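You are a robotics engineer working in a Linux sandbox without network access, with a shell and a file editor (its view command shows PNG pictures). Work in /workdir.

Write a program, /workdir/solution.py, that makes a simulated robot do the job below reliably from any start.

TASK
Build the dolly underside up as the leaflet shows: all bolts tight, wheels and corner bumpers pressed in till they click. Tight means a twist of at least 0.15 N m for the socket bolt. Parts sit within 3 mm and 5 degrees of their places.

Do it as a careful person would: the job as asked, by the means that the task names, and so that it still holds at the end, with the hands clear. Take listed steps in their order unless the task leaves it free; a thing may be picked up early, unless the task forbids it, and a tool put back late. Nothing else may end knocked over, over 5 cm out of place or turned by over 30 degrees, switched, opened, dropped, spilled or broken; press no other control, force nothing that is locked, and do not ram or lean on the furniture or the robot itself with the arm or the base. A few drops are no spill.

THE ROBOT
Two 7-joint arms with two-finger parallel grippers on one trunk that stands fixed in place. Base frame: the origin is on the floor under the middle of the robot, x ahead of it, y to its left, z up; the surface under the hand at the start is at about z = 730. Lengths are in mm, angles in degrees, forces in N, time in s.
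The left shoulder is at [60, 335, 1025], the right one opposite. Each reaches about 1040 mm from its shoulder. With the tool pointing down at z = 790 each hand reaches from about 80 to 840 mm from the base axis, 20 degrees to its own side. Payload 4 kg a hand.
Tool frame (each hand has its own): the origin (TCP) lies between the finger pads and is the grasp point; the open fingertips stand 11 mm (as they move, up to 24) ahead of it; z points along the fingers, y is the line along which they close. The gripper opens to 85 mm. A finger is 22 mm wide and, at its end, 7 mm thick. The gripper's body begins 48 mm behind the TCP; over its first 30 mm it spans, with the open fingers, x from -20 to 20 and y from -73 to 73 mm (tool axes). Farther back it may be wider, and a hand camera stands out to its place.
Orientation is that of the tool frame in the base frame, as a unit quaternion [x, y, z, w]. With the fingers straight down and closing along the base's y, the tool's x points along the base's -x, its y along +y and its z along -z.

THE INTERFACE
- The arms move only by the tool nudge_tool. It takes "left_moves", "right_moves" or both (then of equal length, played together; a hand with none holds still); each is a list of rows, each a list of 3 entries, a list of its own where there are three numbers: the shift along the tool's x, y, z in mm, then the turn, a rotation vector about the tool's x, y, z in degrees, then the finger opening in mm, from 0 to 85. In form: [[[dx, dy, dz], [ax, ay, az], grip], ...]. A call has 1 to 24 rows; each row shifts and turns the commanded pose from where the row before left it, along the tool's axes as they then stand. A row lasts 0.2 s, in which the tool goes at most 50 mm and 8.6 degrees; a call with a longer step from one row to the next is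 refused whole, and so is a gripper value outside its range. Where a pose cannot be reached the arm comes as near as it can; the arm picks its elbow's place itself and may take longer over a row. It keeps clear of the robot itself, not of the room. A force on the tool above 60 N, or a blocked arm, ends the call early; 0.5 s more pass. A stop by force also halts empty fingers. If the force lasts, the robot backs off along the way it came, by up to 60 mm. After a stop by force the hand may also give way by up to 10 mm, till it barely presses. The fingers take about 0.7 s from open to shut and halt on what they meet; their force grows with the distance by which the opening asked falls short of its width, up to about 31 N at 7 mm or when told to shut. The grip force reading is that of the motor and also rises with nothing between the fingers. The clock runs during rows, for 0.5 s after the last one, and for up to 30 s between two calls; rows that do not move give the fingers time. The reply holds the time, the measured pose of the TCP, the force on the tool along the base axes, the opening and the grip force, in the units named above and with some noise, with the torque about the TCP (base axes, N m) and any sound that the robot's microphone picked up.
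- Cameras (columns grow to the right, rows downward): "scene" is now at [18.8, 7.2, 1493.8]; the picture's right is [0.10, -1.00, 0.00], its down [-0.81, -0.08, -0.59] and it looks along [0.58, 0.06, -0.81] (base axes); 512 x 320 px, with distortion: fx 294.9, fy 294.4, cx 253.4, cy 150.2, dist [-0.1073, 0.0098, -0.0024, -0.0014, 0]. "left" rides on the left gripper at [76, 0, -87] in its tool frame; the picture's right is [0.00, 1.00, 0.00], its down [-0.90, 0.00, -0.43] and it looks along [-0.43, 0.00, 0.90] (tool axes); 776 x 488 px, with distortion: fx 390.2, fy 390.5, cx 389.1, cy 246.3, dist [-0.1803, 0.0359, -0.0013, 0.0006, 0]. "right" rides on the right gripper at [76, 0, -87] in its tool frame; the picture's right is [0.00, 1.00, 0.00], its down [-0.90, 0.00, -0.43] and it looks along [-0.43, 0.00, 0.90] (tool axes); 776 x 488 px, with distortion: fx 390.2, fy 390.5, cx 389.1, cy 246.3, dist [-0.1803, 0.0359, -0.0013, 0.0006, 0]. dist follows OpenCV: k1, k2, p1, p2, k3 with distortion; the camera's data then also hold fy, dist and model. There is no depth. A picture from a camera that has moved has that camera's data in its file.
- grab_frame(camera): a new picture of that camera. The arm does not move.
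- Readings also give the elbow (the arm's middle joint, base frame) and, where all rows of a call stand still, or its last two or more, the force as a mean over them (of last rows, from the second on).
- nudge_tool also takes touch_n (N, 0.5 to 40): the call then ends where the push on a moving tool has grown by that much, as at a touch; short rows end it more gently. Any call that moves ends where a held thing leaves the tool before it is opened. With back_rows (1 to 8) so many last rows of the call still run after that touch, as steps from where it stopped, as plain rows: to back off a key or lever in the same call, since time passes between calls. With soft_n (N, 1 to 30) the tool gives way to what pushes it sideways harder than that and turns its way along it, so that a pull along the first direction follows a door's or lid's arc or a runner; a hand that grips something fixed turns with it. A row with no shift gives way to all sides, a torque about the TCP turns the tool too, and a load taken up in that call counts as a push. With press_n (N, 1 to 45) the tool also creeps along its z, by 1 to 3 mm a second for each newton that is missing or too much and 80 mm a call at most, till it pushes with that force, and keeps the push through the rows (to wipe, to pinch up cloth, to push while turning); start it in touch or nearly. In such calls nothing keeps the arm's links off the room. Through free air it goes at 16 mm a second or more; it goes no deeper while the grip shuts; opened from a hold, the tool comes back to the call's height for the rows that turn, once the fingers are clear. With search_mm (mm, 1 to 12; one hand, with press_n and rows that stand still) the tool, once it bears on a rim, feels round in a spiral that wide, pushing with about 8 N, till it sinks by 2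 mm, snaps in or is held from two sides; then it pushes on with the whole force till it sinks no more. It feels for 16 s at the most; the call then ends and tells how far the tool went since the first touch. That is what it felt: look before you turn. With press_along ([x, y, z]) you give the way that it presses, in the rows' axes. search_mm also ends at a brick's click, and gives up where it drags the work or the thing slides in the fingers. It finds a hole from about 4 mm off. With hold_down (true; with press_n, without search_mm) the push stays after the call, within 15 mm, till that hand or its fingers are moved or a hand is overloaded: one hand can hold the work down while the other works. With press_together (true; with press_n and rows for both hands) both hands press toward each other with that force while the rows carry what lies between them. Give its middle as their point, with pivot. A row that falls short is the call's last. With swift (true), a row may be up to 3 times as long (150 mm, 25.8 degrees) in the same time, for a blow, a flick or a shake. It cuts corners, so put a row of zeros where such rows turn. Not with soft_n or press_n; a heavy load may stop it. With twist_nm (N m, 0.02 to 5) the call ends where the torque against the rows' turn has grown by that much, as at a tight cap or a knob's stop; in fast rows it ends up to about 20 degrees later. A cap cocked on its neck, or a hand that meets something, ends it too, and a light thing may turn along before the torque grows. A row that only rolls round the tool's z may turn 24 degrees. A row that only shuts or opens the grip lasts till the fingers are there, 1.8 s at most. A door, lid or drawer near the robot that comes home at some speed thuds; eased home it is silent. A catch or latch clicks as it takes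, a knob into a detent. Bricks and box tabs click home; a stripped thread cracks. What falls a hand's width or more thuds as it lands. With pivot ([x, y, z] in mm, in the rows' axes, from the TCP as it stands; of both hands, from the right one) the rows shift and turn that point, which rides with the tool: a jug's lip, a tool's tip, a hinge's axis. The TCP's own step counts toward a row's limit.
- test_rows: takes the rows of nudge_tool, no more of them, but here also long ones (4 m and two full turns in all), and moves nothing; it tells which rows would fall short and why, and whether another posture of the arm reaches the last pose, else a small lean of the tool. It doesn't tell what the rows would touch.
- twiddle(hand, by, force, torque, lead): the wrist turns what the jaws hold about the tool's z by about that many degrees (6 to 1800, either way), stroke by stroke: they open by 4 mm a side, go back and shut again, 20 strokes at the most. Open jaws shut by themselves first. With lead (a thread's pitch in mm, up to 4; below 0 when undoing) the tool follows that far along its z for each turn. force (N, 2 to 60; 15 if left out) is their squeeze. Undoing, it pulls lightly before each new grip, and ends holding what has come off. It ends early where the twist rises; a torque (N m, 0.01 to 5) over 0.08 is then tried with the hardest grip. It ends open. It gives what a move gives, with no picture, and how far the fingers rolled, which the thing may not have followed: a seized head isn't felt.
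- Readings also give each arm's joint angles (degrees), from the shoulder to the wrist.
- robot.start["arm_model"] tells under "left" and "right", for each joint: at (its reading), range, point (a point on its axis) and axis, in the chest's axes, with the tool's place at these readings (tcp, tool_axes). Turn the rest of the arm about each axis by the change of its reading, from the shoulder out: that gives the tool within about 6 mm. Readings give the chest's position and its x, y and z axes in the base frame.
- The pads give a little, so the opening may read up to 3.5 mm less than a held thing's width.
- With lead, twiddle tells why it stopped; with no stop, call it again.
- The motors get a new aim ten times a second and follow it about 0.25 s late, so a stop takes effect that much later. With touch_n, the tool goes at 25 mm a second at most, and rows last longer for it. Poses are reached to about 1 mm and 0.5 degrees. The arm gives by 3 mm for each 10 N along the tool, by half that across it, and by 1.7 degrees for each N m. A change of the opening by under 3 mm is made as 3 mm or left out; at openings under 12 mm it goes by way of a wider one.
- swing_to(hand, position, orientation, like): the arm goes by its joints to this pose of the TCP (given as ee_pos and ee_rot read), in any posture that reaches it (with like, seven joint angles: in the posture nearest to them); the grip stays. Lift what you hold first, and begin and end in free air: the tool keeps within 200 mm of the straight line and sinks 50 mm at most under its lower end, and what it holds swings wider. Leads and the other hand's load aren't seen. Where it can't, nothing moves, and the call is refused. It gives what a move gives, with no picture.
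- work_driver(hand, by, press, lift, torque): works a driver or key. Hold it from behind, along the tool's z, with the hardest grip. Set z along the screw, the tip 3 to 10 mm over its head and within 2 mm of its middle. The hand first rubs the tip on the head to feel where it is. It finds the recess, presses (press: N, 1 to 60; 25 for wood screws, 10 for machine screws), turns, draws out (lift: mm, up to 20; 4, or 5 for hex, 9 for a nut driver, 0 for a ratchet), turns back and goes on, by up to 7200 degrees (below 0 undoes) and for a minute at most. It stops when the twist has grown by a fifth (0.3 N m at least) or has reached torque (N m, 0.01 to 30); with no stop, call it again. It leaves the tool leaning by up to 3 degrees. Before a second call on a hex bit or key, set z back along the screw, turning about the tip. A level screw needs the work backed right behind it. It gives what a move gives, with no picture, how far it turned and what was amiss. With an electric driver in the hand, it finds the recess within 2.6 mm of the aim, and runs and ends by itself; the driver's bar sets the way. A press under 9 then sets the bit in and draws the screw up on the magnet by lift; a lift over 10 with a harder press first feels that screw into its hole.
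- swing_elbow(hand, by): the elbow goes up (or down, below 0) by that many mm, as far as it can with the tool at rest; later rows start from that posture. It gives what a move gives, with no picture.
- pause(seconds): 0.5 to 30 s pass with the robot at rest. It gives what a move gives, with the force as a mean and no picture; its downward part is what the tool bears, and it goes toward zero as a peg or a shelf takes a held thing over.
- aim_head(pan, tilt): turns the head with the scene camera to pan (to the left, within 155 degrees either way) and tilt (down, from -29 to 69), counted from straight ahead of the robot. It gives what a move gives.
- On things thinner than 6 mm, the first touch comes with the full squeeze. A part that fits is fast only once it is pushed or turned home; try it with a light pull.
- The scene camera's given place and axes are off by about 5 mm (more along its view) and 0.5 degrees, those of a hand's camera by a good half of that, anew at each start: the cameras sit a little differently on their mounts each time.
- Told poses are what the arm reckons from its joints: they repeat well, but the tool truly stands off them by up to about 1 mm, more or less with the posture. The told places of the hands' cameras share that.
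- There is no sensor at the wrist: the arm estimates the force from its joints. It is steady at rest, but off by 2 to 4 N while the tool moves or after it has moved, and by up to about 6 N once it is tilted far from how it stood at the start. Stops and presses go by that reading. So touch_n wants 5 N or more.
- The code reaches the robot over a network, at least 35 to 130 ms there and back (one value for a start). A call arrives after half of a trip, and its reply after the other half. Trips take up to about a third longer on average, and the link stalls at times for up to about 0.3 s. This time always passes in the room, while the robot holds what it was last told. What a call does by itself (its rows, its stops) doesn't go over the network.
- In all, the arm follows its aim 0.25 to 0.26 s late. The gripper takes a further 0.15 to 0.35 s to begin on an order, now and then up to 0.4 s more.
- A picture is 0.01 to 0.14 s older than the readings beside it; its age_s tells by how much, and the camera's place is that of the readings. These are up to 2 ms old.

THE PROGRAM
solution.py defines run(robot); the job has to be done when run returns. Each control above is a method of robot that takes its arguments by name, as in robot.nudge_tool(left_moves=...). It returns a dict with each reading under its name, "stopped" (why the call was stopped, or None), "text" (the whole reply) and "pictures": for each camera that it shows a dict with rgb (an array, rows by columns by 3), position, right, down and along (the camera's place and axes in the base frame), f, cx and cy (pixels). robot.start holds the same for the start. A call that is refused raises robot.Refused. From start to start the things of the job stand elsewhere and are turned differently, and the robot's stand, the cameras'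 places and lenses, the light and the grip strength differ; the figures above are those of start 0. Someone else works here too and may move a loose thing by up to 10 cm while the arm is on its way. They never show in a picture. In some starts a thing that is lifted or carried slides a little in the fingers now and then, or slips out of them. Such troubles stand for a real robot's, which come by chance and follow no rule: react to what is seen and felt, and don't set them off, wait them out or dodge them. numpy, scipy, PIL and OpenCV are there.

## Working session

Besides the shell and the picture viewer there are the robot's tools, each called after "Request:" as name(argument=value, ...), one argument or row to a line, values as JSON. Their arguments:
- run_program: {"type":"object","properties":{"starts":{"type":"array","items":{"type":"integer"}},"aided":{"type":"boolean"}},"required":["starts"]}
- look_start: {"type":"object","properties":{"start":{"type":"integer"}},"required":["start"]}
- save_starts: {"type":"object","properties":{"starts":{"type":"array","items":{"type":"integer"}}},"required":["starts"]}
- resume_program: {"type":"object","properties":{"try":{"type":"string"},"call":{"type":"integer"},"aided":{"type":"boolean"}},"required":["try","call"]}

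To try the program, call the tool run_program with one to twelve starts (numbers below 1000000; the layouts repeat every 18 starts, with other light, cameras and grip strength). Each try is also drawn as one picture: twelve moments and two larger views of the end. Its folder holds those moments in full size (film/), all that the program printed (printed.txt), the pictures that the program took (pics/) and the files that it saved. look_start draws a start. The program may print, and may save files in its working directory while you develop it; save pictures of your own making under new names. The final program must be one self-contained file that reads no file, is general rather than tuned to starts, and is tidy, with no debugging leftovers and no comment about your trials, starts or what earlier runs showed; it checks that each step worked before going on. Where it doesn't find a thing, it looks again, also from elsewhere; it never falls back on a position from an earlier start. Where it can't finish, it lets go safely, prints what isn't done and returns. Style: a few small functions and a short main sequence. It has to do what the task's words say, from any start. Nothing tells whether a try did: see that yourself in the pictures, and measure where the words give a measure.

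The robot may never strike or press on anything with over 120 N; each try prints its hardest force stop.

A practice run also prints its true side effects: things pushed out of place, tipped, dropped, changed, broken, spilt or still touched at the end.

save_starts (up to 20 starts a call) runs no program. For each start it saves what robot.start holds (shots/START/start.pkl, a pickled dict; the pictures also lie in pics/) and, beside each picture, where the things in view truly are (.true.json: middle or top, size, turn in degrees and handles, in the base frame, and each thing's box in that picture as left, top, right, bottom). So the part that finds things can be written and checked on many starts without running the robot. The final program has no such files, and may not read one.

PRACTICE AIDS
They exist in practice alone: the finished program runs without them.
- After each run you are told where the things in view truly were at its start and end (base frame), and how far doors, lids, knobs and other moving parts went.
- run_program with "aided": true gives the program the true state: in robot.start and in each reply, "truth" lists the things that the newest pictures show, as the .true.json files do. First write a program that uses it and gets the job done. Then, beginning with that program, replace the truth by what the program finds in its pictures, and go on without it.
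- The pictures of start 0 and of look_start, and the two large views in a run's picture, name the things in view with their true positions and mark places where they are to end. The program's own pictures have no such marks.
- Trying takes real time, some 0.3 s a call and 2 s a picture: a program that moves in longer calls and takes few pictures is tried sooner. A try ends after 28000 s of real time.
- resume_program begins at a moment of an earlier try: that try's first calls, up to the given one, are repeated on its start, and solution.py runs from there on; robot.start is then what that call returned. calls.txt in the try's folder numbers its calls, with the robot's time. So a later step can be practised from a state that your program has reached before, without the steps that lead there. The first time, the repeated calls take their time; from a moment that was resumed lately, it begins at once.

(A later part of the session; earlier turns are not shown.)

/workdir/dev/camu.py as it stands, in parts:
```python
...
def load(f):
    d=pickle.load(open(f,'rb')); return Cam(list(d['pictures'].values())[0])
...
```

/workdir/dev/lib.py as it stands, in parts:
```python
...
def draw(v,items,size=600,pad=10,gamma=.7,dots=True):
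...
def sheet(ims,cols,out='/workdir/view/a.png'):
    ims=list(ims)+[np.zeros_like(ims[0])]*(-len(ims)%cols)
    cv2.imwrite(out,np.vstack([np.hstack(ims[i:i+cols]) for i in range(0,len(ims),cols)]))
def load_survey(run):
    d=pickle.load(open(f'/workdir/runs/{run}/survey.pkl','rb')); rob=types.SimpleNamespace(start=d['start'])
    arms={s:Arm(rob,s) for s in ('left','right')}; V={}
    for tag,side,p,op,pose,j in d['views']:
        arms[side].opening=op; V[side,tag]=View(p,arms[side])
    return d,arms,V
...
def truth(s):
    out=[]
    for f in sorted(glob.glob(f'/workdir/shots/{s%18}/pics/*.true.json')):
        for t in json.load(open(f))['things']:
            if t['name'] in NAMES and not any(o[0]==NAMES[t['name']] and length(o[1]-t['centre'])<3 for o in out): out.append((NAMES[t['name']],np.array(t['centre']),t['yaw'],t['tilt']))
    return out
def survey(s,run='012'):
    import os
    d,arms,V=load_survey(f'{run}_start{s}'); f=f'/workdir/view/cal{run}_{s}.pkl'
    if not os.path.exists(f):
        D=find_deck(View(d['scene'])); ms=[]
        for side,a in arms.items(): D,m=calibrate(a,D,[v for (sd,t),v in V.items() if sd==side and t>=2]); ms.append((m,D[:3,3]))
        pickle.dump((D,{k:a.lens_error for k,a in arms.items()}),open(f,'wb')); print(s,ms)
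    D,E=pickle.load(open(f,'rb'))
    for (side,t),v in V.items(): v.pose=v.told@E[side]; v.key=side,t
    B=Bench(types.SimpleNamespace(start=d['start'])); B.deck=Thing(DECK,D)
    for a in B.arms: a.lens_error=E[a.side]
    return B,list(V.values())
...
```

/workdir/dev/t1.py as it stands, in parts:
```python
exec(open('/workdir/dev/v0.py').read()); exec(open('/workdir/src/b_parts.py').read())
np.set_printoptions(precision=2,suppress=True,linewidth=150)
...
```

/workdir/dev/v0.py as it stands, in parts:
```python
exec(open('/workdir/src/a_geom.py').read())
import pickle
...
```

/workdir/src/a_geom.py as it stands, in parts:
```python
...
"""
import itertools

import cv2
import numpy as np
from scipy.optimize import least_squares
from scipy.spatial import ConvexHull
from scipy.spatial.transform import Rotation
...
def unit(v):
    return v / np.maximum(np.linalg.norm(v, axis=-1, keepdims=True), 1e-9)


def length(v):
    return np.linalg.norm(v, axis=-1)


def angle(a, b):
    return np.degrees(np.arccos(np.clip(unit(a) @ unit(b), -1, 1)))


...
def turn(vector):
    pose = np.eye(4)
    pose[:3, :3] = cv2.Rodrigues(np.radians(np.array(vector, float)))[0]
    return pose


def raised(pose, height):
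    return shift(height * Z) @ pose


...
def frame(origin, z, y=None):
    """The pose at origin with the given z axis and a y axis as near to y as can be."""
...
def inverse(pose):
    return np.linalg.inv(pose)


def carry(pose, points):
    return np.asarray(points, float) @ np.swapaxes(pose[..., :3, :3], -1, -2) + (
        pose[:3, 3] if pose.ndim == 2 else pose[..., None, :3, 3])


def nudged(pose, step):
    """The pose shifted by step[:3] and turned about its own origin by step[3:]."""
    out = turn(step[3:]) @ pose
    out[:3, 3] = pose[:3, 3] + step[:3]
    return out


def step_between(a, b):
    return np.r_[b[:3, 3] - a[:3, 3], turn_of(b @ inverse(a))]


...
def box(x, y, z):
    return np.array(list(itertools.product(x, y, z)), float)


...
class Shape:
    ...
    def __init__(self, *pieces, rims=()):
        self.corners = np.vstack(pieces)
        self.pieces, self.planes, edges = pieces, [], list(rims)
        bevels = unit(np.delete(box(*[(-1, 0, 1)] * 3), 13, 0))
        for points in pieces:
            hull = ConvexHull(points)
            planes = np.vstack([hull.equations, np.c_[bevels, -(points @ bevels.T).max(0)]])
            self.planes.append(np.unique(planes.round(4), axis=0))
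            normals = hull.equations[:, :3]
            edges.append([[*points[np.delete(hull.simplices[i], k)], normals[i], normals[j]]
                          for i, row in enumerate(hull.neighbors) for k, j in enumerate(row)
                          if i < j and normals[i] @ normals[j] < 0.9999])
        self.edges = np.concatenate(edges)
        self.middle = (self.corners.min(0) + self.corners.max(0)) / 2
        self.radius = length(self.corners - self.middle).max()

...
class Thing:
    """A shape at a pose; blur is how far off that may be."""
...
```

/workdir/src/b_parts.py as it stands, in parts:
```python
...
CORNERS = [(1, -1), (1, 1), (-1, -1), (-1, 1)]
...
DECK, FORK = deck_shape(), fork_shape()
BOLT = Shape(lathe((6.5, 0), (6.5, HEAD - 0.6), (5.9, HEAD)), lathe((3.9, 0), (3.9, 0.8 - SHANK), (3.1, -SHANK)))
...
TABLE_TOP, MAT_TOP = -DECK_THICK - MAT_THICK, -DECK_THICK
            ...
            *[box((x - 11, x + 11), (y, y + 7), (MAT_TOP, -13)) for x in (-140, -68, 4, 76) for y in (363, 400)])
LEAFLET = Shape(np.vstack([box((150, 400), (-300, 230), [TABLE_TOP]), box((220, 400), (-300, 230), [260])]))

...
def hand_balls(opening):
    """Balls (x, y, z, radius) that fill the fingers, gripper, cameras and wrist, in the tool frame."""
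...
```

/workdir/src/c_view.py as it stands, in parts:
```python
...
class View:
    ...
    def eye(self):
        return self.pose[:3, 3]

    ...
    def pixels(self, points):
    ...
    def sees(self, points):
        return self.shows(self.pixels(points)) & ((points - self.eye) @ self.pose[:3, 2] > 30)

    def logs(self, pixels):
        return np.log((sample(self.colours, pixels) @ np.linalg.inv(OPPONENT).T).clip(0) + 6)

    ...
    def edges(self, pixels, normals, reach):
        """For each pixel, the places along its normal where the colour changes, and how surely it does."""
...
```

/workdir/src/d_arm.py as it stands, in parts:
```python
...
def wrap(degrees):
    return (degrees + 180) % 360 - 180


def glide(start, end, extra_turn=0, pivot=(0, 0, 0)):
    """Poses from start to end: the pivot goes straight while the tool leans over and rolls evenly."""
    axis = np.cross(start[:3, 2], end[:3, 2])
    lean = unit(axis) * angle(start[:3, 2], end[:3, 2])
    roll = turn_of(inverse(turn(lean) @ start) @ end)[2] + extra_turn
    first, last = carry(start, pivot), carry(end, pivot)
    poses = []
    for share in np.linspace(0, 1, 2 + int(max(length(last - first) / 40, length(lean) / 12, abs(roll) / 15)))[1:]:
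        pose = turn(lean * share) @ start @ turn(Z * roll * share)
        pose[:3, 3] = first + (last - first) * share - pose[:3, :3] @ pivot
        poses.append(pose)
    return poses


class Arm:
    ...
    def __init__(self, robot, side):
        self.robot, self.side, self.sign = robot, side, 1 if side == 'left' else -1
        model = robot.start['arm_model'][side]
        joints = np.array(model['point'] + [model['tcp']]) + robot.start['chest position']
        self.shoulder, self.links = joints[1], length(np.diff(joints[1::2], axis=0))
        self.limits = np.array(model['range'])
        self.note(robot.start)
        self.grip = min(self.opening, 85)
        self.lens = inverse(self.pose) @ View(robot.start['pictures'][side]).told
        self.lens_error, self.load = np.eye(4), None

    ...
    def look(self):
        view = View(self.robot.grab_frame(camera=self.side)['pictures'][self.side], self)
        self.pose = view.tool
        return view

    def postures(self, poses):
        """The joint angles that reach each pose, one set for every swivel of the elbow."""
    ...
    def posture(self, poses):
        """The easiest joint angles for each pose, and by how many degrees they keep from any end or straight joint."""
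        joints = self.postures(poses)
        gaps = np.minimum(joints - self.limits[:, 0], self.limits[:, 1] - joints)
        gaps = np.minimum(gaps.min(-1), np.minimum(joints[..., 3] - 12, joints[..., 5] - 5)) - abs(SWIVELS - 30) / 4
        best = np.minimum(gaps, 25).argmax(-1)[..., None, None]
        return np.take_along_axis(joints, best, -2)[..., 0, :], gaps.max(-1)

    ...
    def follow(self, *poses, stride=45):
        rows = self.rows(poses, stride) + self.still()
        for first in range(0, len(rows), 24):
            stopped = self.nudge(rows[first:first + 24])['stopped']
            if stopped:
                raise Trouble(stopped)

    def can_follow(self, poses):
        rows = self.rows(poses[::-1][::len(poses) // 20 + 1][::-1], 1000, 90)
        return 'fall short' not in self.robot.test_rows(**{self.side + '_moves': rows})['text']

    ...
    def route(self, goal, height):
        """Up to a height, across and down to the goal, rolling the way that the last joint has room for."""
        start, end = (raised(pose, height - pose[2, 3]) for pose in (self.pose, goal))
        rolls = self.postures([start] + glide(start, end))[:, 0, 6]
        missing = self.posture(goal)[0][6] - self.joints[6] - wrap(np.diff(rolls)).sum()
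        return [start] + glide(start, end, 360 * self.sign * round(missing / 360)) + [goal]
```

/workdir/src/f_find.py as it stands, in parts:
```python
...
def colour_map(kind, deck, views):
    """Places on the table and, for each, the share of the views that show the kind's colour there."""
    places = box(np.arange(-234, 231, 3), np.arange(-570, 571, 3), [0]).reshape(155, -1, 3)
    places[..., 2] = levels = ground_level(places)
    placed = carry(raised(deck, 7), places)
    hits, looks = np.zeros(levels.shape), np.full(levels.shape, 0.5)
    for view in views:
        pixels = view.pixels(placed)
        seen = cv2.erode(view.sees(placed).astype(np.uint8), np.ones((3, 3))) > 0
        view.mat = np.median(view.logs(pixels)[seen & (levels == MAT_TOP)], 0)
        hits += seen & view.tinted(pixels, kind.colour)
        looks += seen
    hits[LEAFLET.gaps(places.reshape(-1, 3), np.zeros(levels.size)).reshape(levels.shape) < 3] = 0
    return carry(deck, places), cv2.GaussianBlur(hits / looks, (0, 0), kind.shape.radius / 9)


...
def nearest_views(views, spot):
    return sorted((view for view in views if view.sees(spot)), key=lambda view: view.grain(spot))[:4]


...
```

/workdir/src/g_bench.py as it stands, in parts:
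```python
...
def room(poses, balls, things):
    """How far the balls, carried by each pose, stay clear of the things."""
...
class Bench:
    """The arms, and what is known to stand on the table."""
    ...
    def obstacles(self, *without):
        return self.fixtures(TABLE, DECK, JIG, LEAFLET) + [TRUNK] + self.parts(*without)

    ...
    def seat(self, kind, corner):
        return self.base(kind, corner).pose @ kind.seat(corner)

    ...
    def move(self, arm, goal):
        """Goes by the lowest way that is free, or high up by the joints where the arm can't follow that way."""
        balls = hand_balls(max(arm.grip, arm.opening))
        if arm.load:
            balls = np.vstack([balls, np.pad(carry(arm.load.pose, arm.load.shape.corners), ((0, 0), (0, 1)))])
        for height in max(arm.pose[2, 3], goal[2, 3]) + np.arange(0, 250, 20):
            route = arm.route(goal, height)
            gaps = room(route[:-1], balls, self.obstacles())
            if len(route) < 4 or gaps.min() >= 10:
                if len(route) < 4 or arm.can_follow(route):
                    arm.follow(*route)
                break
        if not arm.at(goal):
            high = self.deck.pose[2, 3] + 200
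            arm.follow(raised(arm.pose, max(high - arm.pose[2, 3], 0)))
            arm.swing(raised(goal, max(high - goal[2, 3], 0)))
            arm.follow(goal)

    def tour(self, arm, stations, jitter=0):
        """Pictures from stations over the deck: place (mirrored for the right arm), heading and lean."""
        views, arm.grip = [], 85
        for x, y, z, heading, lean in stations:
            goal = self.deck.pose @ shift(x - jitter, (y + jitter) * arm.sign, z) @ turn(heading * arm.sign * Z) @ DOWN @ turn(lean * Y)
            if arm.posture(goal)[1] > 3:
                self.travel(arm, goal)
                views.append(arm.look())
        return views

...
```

```bash
cd /workdir && python - <<'E'
import re
def sub(f,a,b):
    s=open(f).read(); assert s.count(a)==1,(f,a,s.count(a)); open(f,'w').write(s.replace(a,b))
sub('src/a_geom.py','from scipy.optimize import least_squares\n','')
sub('src/a_geom.py','import itertools\n','import itertools\nfrom collections import namedtuple\n')
sub('src/a_geom.py','''        self.middle = (self.corners.min(0)''','''        dots = np.linspace(self.edges[:, 0], self.edges[:, 1], 7).reshape(-1, 3)
        self.balls = np.pad(dots[np.unique(dots // 6, axis=0, return_index=True)[1]], ((0, 0), (0, 1)))
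        self.middle = (self.corners.min(0)''')
sub('src/d_arm.py','''def glide(start, end, extra_turn=0, pivot=(0, 0, 0)):
    """Poses from start to end: the pivot goes straight while the tool leans over and rolls evenly."""''','''def glide(start, end, extra_turn=0):
    """Poses from start to end, close together: the TCP goes straight while the tool leans over and rolls evenly."""''')
sub('src/d_arm.py','''    first, last = carry(start, pivot), carry(end, pivot)
    poses = []
    for share in np.linspace(0, 1, 2 + int(max(length(last - first) / 40, length(lean) / 12, abs(roll) / 15)))[1:]:
        pose = turn(lean * share) @ start @ turn(Z * roll * share)
        pose[:3, 3] = first + (last - first) * share - pose[:3, :3] @ pivot
        poses.append(pose)
    return poses
''','''    way = step_between(start, end)[:3]
    count = 3 * int(1 + max(length(way) / 44, length(np.r_[lean, roll]) / 16))
    return [nudged(start, np.r_[way, lean] * share) @ turn(Z * roll * share) for share in np.linspace(0, 1, count + 1)]
''')
sub('src/d_arm.py','''        """Up to a height, across and down to the goal, rolling the way that the last joint has room for."""
        start, end = (raised(pose, height - pose[2, 3]) for pose in (self.pose, goal))
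        rolls = self.postures([start] + glide(start, end))[:, 0, 6]
        missing = self.posture(goal)[0][6] - self.joints[6] - wrap(np.diff(rolls)).sum()
        return [start] + glide(start, end, 360 * self.sign * round(missing / 360)) + [goal]
''','''        """The way across to the goal at a height, rolling the way that the last joint has room for."""
        start, end = (raised(pose, height - pose[2, 3]) for pose in (self.pose, goal))
        rolls = self.postures(glide(start, end))[:, 0, 6]
        missing = self.posture(goal)[0][6] - self.joints[6] - wrap(np.diff(rolls)).sum()
        return glide(start, end, 360 * self.sign * round(missing / 360))
''')
sub('src/d_arm.py','self.lens_error, self.load = np.eye(4), None','self.lens_error, self.mat, self.load = np.eye(4), None, None')
sub('src/g_bench.py','''            balls = np.vstack([balls, np.pad(carry(arm.load.pose, arm.load.shape.corners), ((0, 0), (0, 1)))])
        for height in max(arm.pose[2, 3], goal[2, 3]) + np.arange(0, 250, 20):
            route = arm.route(goal, height)
            gaps = room(route[:-1], balls, self.obstacles())
            if len(route) < 4 or gaps.min() >= 10:
                if len(route) < 4 or arm.can_follow(route):
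                    arm.follow(*route)
                break
''','''            dots = arm.load.shape.balls
            balls = np.vstack([balls, np.c_[carry(arm.load.pose, dots[:, :3]), dots[:, 3]]])
        for height in max(arm.pose[2, 3], goal[2, 3]) + np.arange(0, 250, 15):
            route = arm.route(goal, height)
            if room(route, balls, self.obstacles()).min() >= 10:
                if arm.can_follow(route[::3] + [goal]):
                    arm.follow(*route[::3], goal)
                break
''')
sub('src/g_bench.py','''    def tour(self''','''    def look(self, arm):
        """A picture from the arm's camera, with the colour that the mat has in it."""
        view, spots = arm.look(), carry(self.deck.pose, BARE_MAT)
        spots = spots[view.sees(spots)]
        if len(spots) > 60 or arm.mat is None:
            arm.mat = np.median(view.logs(view.pixels(spots[None]))[0], 0)
        view.mat = arm.mat
        return view

    def tour(self''')
sub('src/g_bench.py','views.append(arm.look())','views.append(self.look(arm))')
sub('src/f_find.py','''        view.mat = np.median(view.logs(pixels)[seen & (levels == MAT_TOP)], 0)
''','')
sub('src/b_parts.py','''LEAFLET = Shape''','''BARE_MAT = box(np.arange(-215, 136, 10), np.arange(-440, 441, 10), [MAT_TOP])
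BARE_MAT = BARE_MAT[(abs(BARE_MAT[:, :2]) > (130, 180)).any(1)]
LEAFLET = Shape''')
E
cat > src/h_plan.py <<'E'


# ---------------------------------------------------------------- choosing arm and hold

Plan = namedtuple('Plan', 'cost arm part hold grasp target')


def opening_for(width):
    return width + min(4 + width / 4, 14)


def lifted(tools, height):
    """Tool poses raised the way by which open fingers slide off a part."""
    across, out = tools[..., :3, 1], tools.copy()
    out[..., :3, 3] += height * unit(Z - across * across[..., 2:])
    return out


def spun(kind, pose):
    """All poses in which the part looks as at this one, among them those with a level y axis."""
    if len(kind.spins) > 1 and abs(pose[2, 2]) < 0.98:
        pose = frame(pose[:3, 3], pose[:3, 2], np.cross(Z, pose[:3, 2]))
    return pose @ kind.spins


def awkwardness(arm, tools, width, things):
    """How ill the hand fits at each pose, open and shut to that width; infinite where it can't go."""
    costs = np.full(len(tools), np.inf)
    chosen = np.flatnonzero((tools[:, 2, 2] < -0.3) & (abs(tools[:, 2, 1]) < 0.55))
    if len(chosen):
        leeway = arm.posture([tools[chosen], lifted(tools[chosen], 80)])[1].min(0)
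        chosen, leeway = chosen[leeway > 4], leeway[leeway > 4]
        shut = hand_balls(width)
        balls = np.vstack([hand_balls(opening_for(width)), shut[shut[:, 3] < 4]])
        gaps = np.array([room(tools[chosen], balls, group) for group in (things[:1], things[1:])])
        flaws = (4 / gaps.clip(0.1)).sum(0) + 25 / leeway + 2 * tools[chosen, 2, 2] + 2 + 6 * abs(tools[chosen, 2, 1])
        costs[chosen] = np.where(gaps.min(0) > 0.5, flaws, np.inf)
    return costs


def easiest(arm, holds, poses, things, turning=0.1):
    """For each hold, the least awkward of the part's poses and its cost; turning the tool costs too."""
    tools = poses @ inverse(np.array([hold.pose for hold in holds]))[:, None]
    costs = turning * length((tools - arm.pose)[..., :3, :3].reshape(len(holds), -1, 9))
    widths = np.array([hold.width for hold in holds])
    for width in set(widths):
        costs[widths == width] += awkwardness(arm, tools[widths == width].reshape(-1, 4, 4), width, things).reshape(-1, len(poses))
    return poses[costs.argmin(1)], costs.min(1)


def plan_carry(bench, arm, kind, part, targets, turning=0.1):
    """The best way for an arm to bring a part to one of the target poses."""
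    things = bench.obstacles(part)
    starts, costs = easiest(arm, kind.holds, spun(kind, part.pose), things, turning)
    usable = np.flatnonzero(np.isfinite(costs))
    if not len(usable):
        return Plan(np.inf, arm, part, None, None, None)
    holds = [kind.holds[i] for i in usable]
    ends, end_costs = easiest(arm, holds, targets, things, 0)
    costs = costs[usable] + end_costs + [hold.flaw for hold in holds]
    best = costs.argmin()
    return Plan(costs[best], arm, part, holds[best], starts[usable[best]] @ inverse(holds[best].pose), ends[best])
E
sed -i 's/^    for a in B.arms: a.lens_error=E\[a.side\]/    for a in B.arms: a.lens_error=E[a.side]\n    for v in V.values():\n        sp=carry(D,BARE_MAT); sp=sp[v.sees(sp)]; v.mat=np.median(v.logs(v.pixels(sp[None]))[0],0)/' dev/lib.py
cat > dev/t10.py <<'E'
exec(open('/workdir/dev/lib.py').read())
for s in map(int,sys.argv[1:]):
    d,arms,V=load_survey(f'012_start{s}'); D,E=pickle.load(open(f'view/cal012_{s}.pkl','rb'))
    B=Bench(types.SimpleNamespace(start=d['start'])); B.deck=Thing(DECK,D); K={k.name:k for k in KINDS}
    B.loose=[Thing(K[n].shape,p) for n,p in pickle.load(open(f'view/loose{s}.pkl','rb'))]
    print('start',s,D[:3,3])
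    for k in KINDS:
        t=time.time(); line=''
        for c in CORNERS:
            P=[plan_carry(B,a,k,p,spun(k,B.seat(k,c))) for a in B.arms for p in B.loose if p.shape is k.shape]
            p=min(P,key=lambda p:p.cost)
            if p.cost<99:
                rel=p.target@inverse(p.hold.pose)
                line+=f' | {p.arm.side[0]} {p.cost:4.1f} {angle(p.grasp[:3,2],-Z):2.0f}>{angle(rel[:3,2],-Z):2.0f} f{p.hold.flaw:.1f}'
            else: line+=f' | NONE {np.round(carry(inverse(D),p.part.middle))} {angle(p.part.pose[:3,2],Z):.0f}'
            B.loose.remove(p.part); B.fitted[k,c]=Thing(k.shape,B.seat(k,c))
        print(f'  {k.name:6}',line,f'{time.time()-t:.0f}s')
E
python dev/t10.py 0 1 2
```

```text
start 0 [584.75  50.54 759.97]
  fork    | r  2.5  1> 0 f0.0 | l  2.5  1> 0 f0.0 | r  2.4  2> 0 f0.0 | l  6.2 21>20 f0.0 0s
  bolt    | r  6.7 60>15 f1.4 | l  7.3 60>15 f1.4 | r  7.3 10>65 f0.8 | NONE [ -76. -456.  -19.] 124 6s
  wheel   | l  4.7 42>50 f0.0 | r  4.8 28>60 f0.0 | l  4.6 58>30 f0.4 | r  5.2 62>30 f0.4 13s
  bumper  | r  4.5  1> 0 f0.7 | l  4.3  2> 0 f0.7 | r  4.2  1> 0 f0.7 | l  4.4  4> 0 f0.7 26s
start 1 [684.17 100.4  759.94]
  fork    | l  4.2 40>40 f0.0 | l  3.2 10>10 f0.0 | l  2.6 11>10 f0.0 | NONE [174. 272.  -7.] 1 0s
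  bolt    | r  6.4  4>65 f1.2 | l  7.0 59>15 f1.4 | l  6.9  8>65 f0.8 | r  7.8 10>65 f0.8 9s
  wheel   | r  4.4 49>40 f0.0 | r  5.0 29>60 f0.0 | l  4.5 29>40 f0.4 | l  5.6 60>30 f0.4 9s
  bumper  | r  6.7 26>30 f1.5 | l  5.4  9>10 f0.7 | r  4.1  3> 0 f0.7 | l  4.2  2> 0 f0.7 20s
start 2 [684.04 100.65 759.93]
  fork    | l  4.4 41>40 f0.0 | l  3.1  9>10 f0.0 | l  3.4 10>10 f0.0 | NONE [142. 429.   4.] 2 0s
  bolt    | r  6.7  5>65 f1.2 | r  6.9  9>65 f0.8 | NONE [-153. -245.  -13.] 76 | NONE [ -50. -241.  -13.] 74 6s
  wheel   | l  4.4 59>30 f0.0 | l  4.7 39>30 f0.4 | r  4.6 58>30 f0.4 | l  6.0 71>20 f0.4 10s
  bumper  | l  6.5 30>30 f1.5 | l  6.2 22>20 f1.5 | r  4.1  3> 0 f0.7 | l  6.3 18>20 f1.1 20s
```

```bash
cd /workdir && (python dev/t10.py 3 4 5 6 7 > view/o1.txt & python dev/t10.py 8 9 10 15 > view/o2.txt; wait); cat view/o1.txt view/o2.txt; python - <<'E'
exec(open('/workdir/dev/lib.py').read())
d,arms,V=load_survey('012_start1'); print(arms['left'].links, arms['left'].shoulder)
for s in range(18):
    print(s,[(n[:2],*np.round(c).astype(int).tolist(),y,t) for n,c,y,t in truth(s) if min(length(c[:2]-(60,335*g)) for g in (1,-1))>700])
E
```

```text
start 3 [534.1    0.19 760.  ]
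  fork    | r  2.6  1> 0 f0.0 | l  2.2  0> 0 f0.0 | l  2.6 11>10 f0.0 | r  2.7  1> 0 f0.0 1s
  bolt    | l  6.7 12>65 f0.8 | l  6.8 61>15 f1.4 | l  7.1  9>65 f0.8 | r  8.6 11>65 f0.8 15s
  wheel   | l  3.7 31>20 f0.0 | l  4.8 39>30 f0.4 | l  4.5 39>30 f0.4 | r  5.1 39>30 f0.4 14s
  bumper  | r  4.0  1> 0 f0.7 | l  5.0  7>10 f0.7 | r  4.5  2> 0 f0.7 | r  4.6 33>10 f0.7 26s
start 4 [535.72 149.97 759.99]
  fork    | l  2.4  1> 0 f0.0 | l  2.4  0> 0 f0.0 | l  2.6  1> 0 f0.0 | l  3.9 21>20 f0.0 1s
  bolt    | r  7.0 11>65 f0.8 | r  7.9  9>65 f0.8 | NONE [-131.   52.  -13.] 76 | NONE [-136. -143.  -12.] 75 13s
  wheel   | r  4.5 61>30 f0.0 | l  4.8 68>20 f0.4 | l  5.1 39>30 f0.4 | l  5.9 71>20 f0.4 13s
  bumper  | l  4.1  0> 0 f0.7 | l  4.1  2> 0 f0.7 | r  4.1  1> 0 f0.7 | r  6.3 32>10 f0.7 31s
start 5 [534.87  -0.07 759.9 ]
  fork    | r  2.4 11>10 f0.0 | l  2.3  0> 0 f0.0 | r  2.6  1> 0 f0.0 | l  6.7 49>50 f0.0 1s
  bolt    | r  7.3  7>65 f0.8 | r  7.8 11>65 f0.8 | l  8.3 59>15 f1.4 | r  8.3  9>65 f0.8 14s
  wheel   | l  4.5 58>30 f0.4 | l  4.9 69>20 f0.4 | l  4.7 59>30 f0.4 | r  5.0 70>20 f0.4 18s
  bumper  | r  4.1  2> 0 f0.7 | l  4.3  3> 0 f0.7 | r  4.3  2> 0 f0.7 | l  5.1  5> 0 f0.7 35s
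start 6 [634.37  -0.85 759.92]
  fork    | r  2.8  9>10 f0.0 | l  2.7  1> 0 f0.0 | l  2.6 11>10 f0.0 | l  3.1 10>10 f0.0 0s
  bolt    | l  6.1  7>65 f1.2 | r  7.5  8>65 f1.2 | r  9.2 16>65 f0.8 | NONE [-165.  446.  -20.] 74 12s
  wheel   | l  4.8 29>40 f0.4 | l  4.9 70>20 f0.4 | l  4.9 60>30 f0.4 | r  5.6 71>20 f0.4 20s
  bumper  | r  5.0  4> 0 f0.7 | l  5.1  1> 0 f0.7 | r  4.5  7> 0 f0.7 | r  5.2  2> 0 f0.7 28s
start 7 [534.29 101.49 759.91]
  fork    | l  2.5  1> 0 f0.0 | l  2.3  1> 0 f0.0 | r  2.4  2> 0 f0.0 | l  3.2 11>10 f0.0 1s
  bolt    | r  7.2  7>65 f0.8 | r  9.9 69> 5 f1.4 | l 11.5 54>25 f1.4 | NONE [-111. -175.  -13.] 77 9s
  wheel   | r  4.7 61>30 f0.4 | r  5.3 62>30 f0.4 | l  5.2 30>40 f0.4 | r  4.9 62>30 f0.4 11s
  bumper  | r  4.4  2> 0 f0.7 | l  4.0  5> 0 f0.7 | l  4.3  1> 0 f0.7 | r  5.4  2>10 f0.7 30s
start 8 [634.43  99.73 759.98]
  fork    | l  3.1 21>20 f0.0 | l  2.6  1> 0 f0.0 | l  2.5 11>10 f0.0 | l  2.7 10>10 f0.0 0s
  bolt    | r  8.2  9>65 f0.8 | l 12.4 52>25 f1.4 | NONE [-147. -407.   -9.] 173 | NONE [-132.   -9.  -14.] 74 6s
  wheel   | l  3.4 21>30 f0.0 | l  4.7 69>20 f0.0 | l  4.8 70>20 f0.0 | r  5.0 50>40 f0.4 18s
  bumper  | r  6.0 16>20 f1.5 | l  4.8  4> 0 f0.7 | r  4.6  2> 0 f0.7 | l  4.9  4>10 f0.7 39s
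start 9 [683.78 100.43 759.98]
  fork    | l  4.1 41>40 f0.0 | l  3.0  9>10 f0.0 | l  2.7 11>10 f0.0 | l  3.8 20>30 f0.0 0s
  bolt    | r  7.6 10>65 f0.8 | l  8.5 60>15 f1.4 | NONE [-216.   59.  -16.] 75 | NONE [  73. -381.  -13.] 77 7s
  wheel   | l  3.6 21>30 f0.0 | l  4.4 39>30 f0.4 | l  4.3 39>30 f0.4 | r  4.8 49>40 f0.4 13s
  bumper  | l  6.3 22>30 f1.5 | l  5.0  7>10 f0.7 | r  4.2  2> 0 f0.7 | r  7.1 33>30 f1.5 20s
start 10 [633.96  49.87 760.  ]
  fork    | l  3.4 21>20 f0.0 | l  2.6  2> 0 f0.0 | l  2.6  1> 0 f0.0 | l  2.7  1> 0 f0.0 1s
  bolt    | r  7.3 10>65 f0.8 | l  7.5 60>15 f1.4 | l  9.2  8>65 f0.8 | r  8.5 11>65 f0.8 13s
  wheel   | l  4.7 41>50 f0.0 | l  4.7 62>30 f0.0 | l  5.5 44>10 f0.0 | l  3.3 42>10 f0.0 11s
  bumper  | r  5.8  9>20 f1.5 | l  5.5  2> 0 f0.7 | r  4.2  3> 0 f0.7 | r  5.3  4>10 f0.7 26s
start 15 [534.34  99.3  759.94]
  fork    | l  2.4  0> 0 f0.0 | l  2.3  1> 0 f0.0 | l  2.6  1> 0 f0.0 | l  3.2  9>10 f0.0 1s
  bolt    | r  7.3 12>65 f0.8 | r  8.7 10>65 f0.8 | NONE [-156. -442.  -17.] 1 | r  6.1 72> 5 f1.1 19s
  wheel   | l  4.0 38>30 f0.4 | l  4.8 22>30 f0.0 | l  4.8 69>20 f0.0 | r  5.0 60>30 f0.0 17s
  bumper  | r  4.3  3> 0 f0.7 | l  4.3  4> 0 f0.7 | l  4.4  2>10 f0.7 | l  5.0  4> 0 f0.7 53s
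[420.75 314.42 309.5 ] [  58.9  335.4 1024.7]
0 [('fo', 773, 322, 752, 87.0, 0)]
1 [('fo', 857, 374, 752, -92.0, 0), ('wh', 840, 524, 749, -156.0, 82)]
2 [('fo', 825, 530, 764, 111.0, 0), ('fo', 790, 335, 764, 31.0, 0)]
3 []
4 []
5 []
6 [('fo', 771, 291, 764, -72.0, 0)]
7 []
8 [('fo', 769, 365, 764, 33.0, 0), ('wh', 792, 462, 754, 66.0, 124)]
9 [('fo', 856, 375, 759, -10.0, 10), ('bo', 758, -281, 747, 121.0, 78)]
10 [('wh', 778, 482, 759, 37.0, 90), ('wh', 757, 406, 759, -104.0, 90)]
11 []
12 []
13 []
14 []
15 []
16 []
17 []
```

```bash
cd /workdir && cat > dev/t11.py <<'E'
exec(open('/workdir/dev/lib.py').read())
cases=[(0,(-76,-456)),(2,(-153,-245)),(2,(-50,-241)),(4,(-131,52)),(4,(-136,-143)),(6,(-165,446)),(7,(-111,-175)),(8,(-147,-407)),(8,(-132,-9)),(9,(-216,59)),(9,(73,-381)),(15,(-156,-442))]
ims=[]
for s,xy in cases:
    B,V=survey(s); K={k.name:k for k in KINDS}; D=B.deck.pose
    B.loose=[Thing(K[n].shape,p) for n,p in pickle.load(open(f'view/loose{s}.pkl','rb'))]
    p=min(B.loose,key=lambda p:length(carry(inverse(D),p.middle)[:2]-xy))
    v=nearest_views(V,p.middle)[0]; im=draw(v,[(BOLT,p.pose)],size=330,pad=45); cv2.putText(im,str((s,xy)),(5,20),0,.6,(0,255,255),2); ims.append(im)
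    print(s,xy,'axis',p.pose[:3,2],'low',round(carry(p.pose,BOLT.corners)[:,2].min(),1),end=' ')
    for a in B.arms:
        st,c=easiest(a,BOLTS.holds,spun(BOLTS,p.pose),B.obstacles(p))
        print(a.side,sorted({int(round(np.degrees(np.arctan2(-h.pose[0,2],-h.pose[2,2])))) for h,x in zip(BOLTS.holds,c) if x<99}),end=' ')
    print()
sheet(ims,4)
E
python dev/t11.py
```

```text
0 (-76, -456) axis [-0.65 -0.5  -0.56] low 729.4 left [] right [] 
2 (-153, -245) axis [0.75 0.62 0.24] low 740.9 left [-65, 65] right [-65, 65] 
2 (-50, -241) axis [ 0.85 -0.45  0.27] low 740.3 left [] right [] 
4 (-131, 52) axis [-0.58 -0.77  0.25] low 740.3 left [] right [] 
4 (-136, -143) axis [ 0.72 -0.64  0.26] low 741.0 left [-65, -55, -45, 45, 55, 65] right [-65, -55, -45, 45, 55, 65] 
6 (-165, 446) axis [-0.93 -0.25  0.27] low 731.8 left [] right [] 
7 (-111, -175) axis [-0.85 -0.48  0.23] low 740.8 left [-65, -55, -45, -35, 35, 45, 55, 65] right [-65, -55, -45, 45, 55, 65] 
8 (-147, -407) axis [ 0.13  0.   -0.99] low 738.9 left [] right [] 
8 (-132, -9) axis [ 0.41 -0.87  0.27] low 739.1 left [] right [] 
9 (-216, 59) axis [-0.48 -0.84  0.26] low 737.2 left [-65, -55, 55, 65] right [-65, -55, 55, 65] 
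9 (73, -381) axis [ 0.95 -0.21  0.23] low 741.4 left [] right [] 
15 (-156, -442) axis [-0.    0.02  1.  ] low 731.4 left [] right [] 
```

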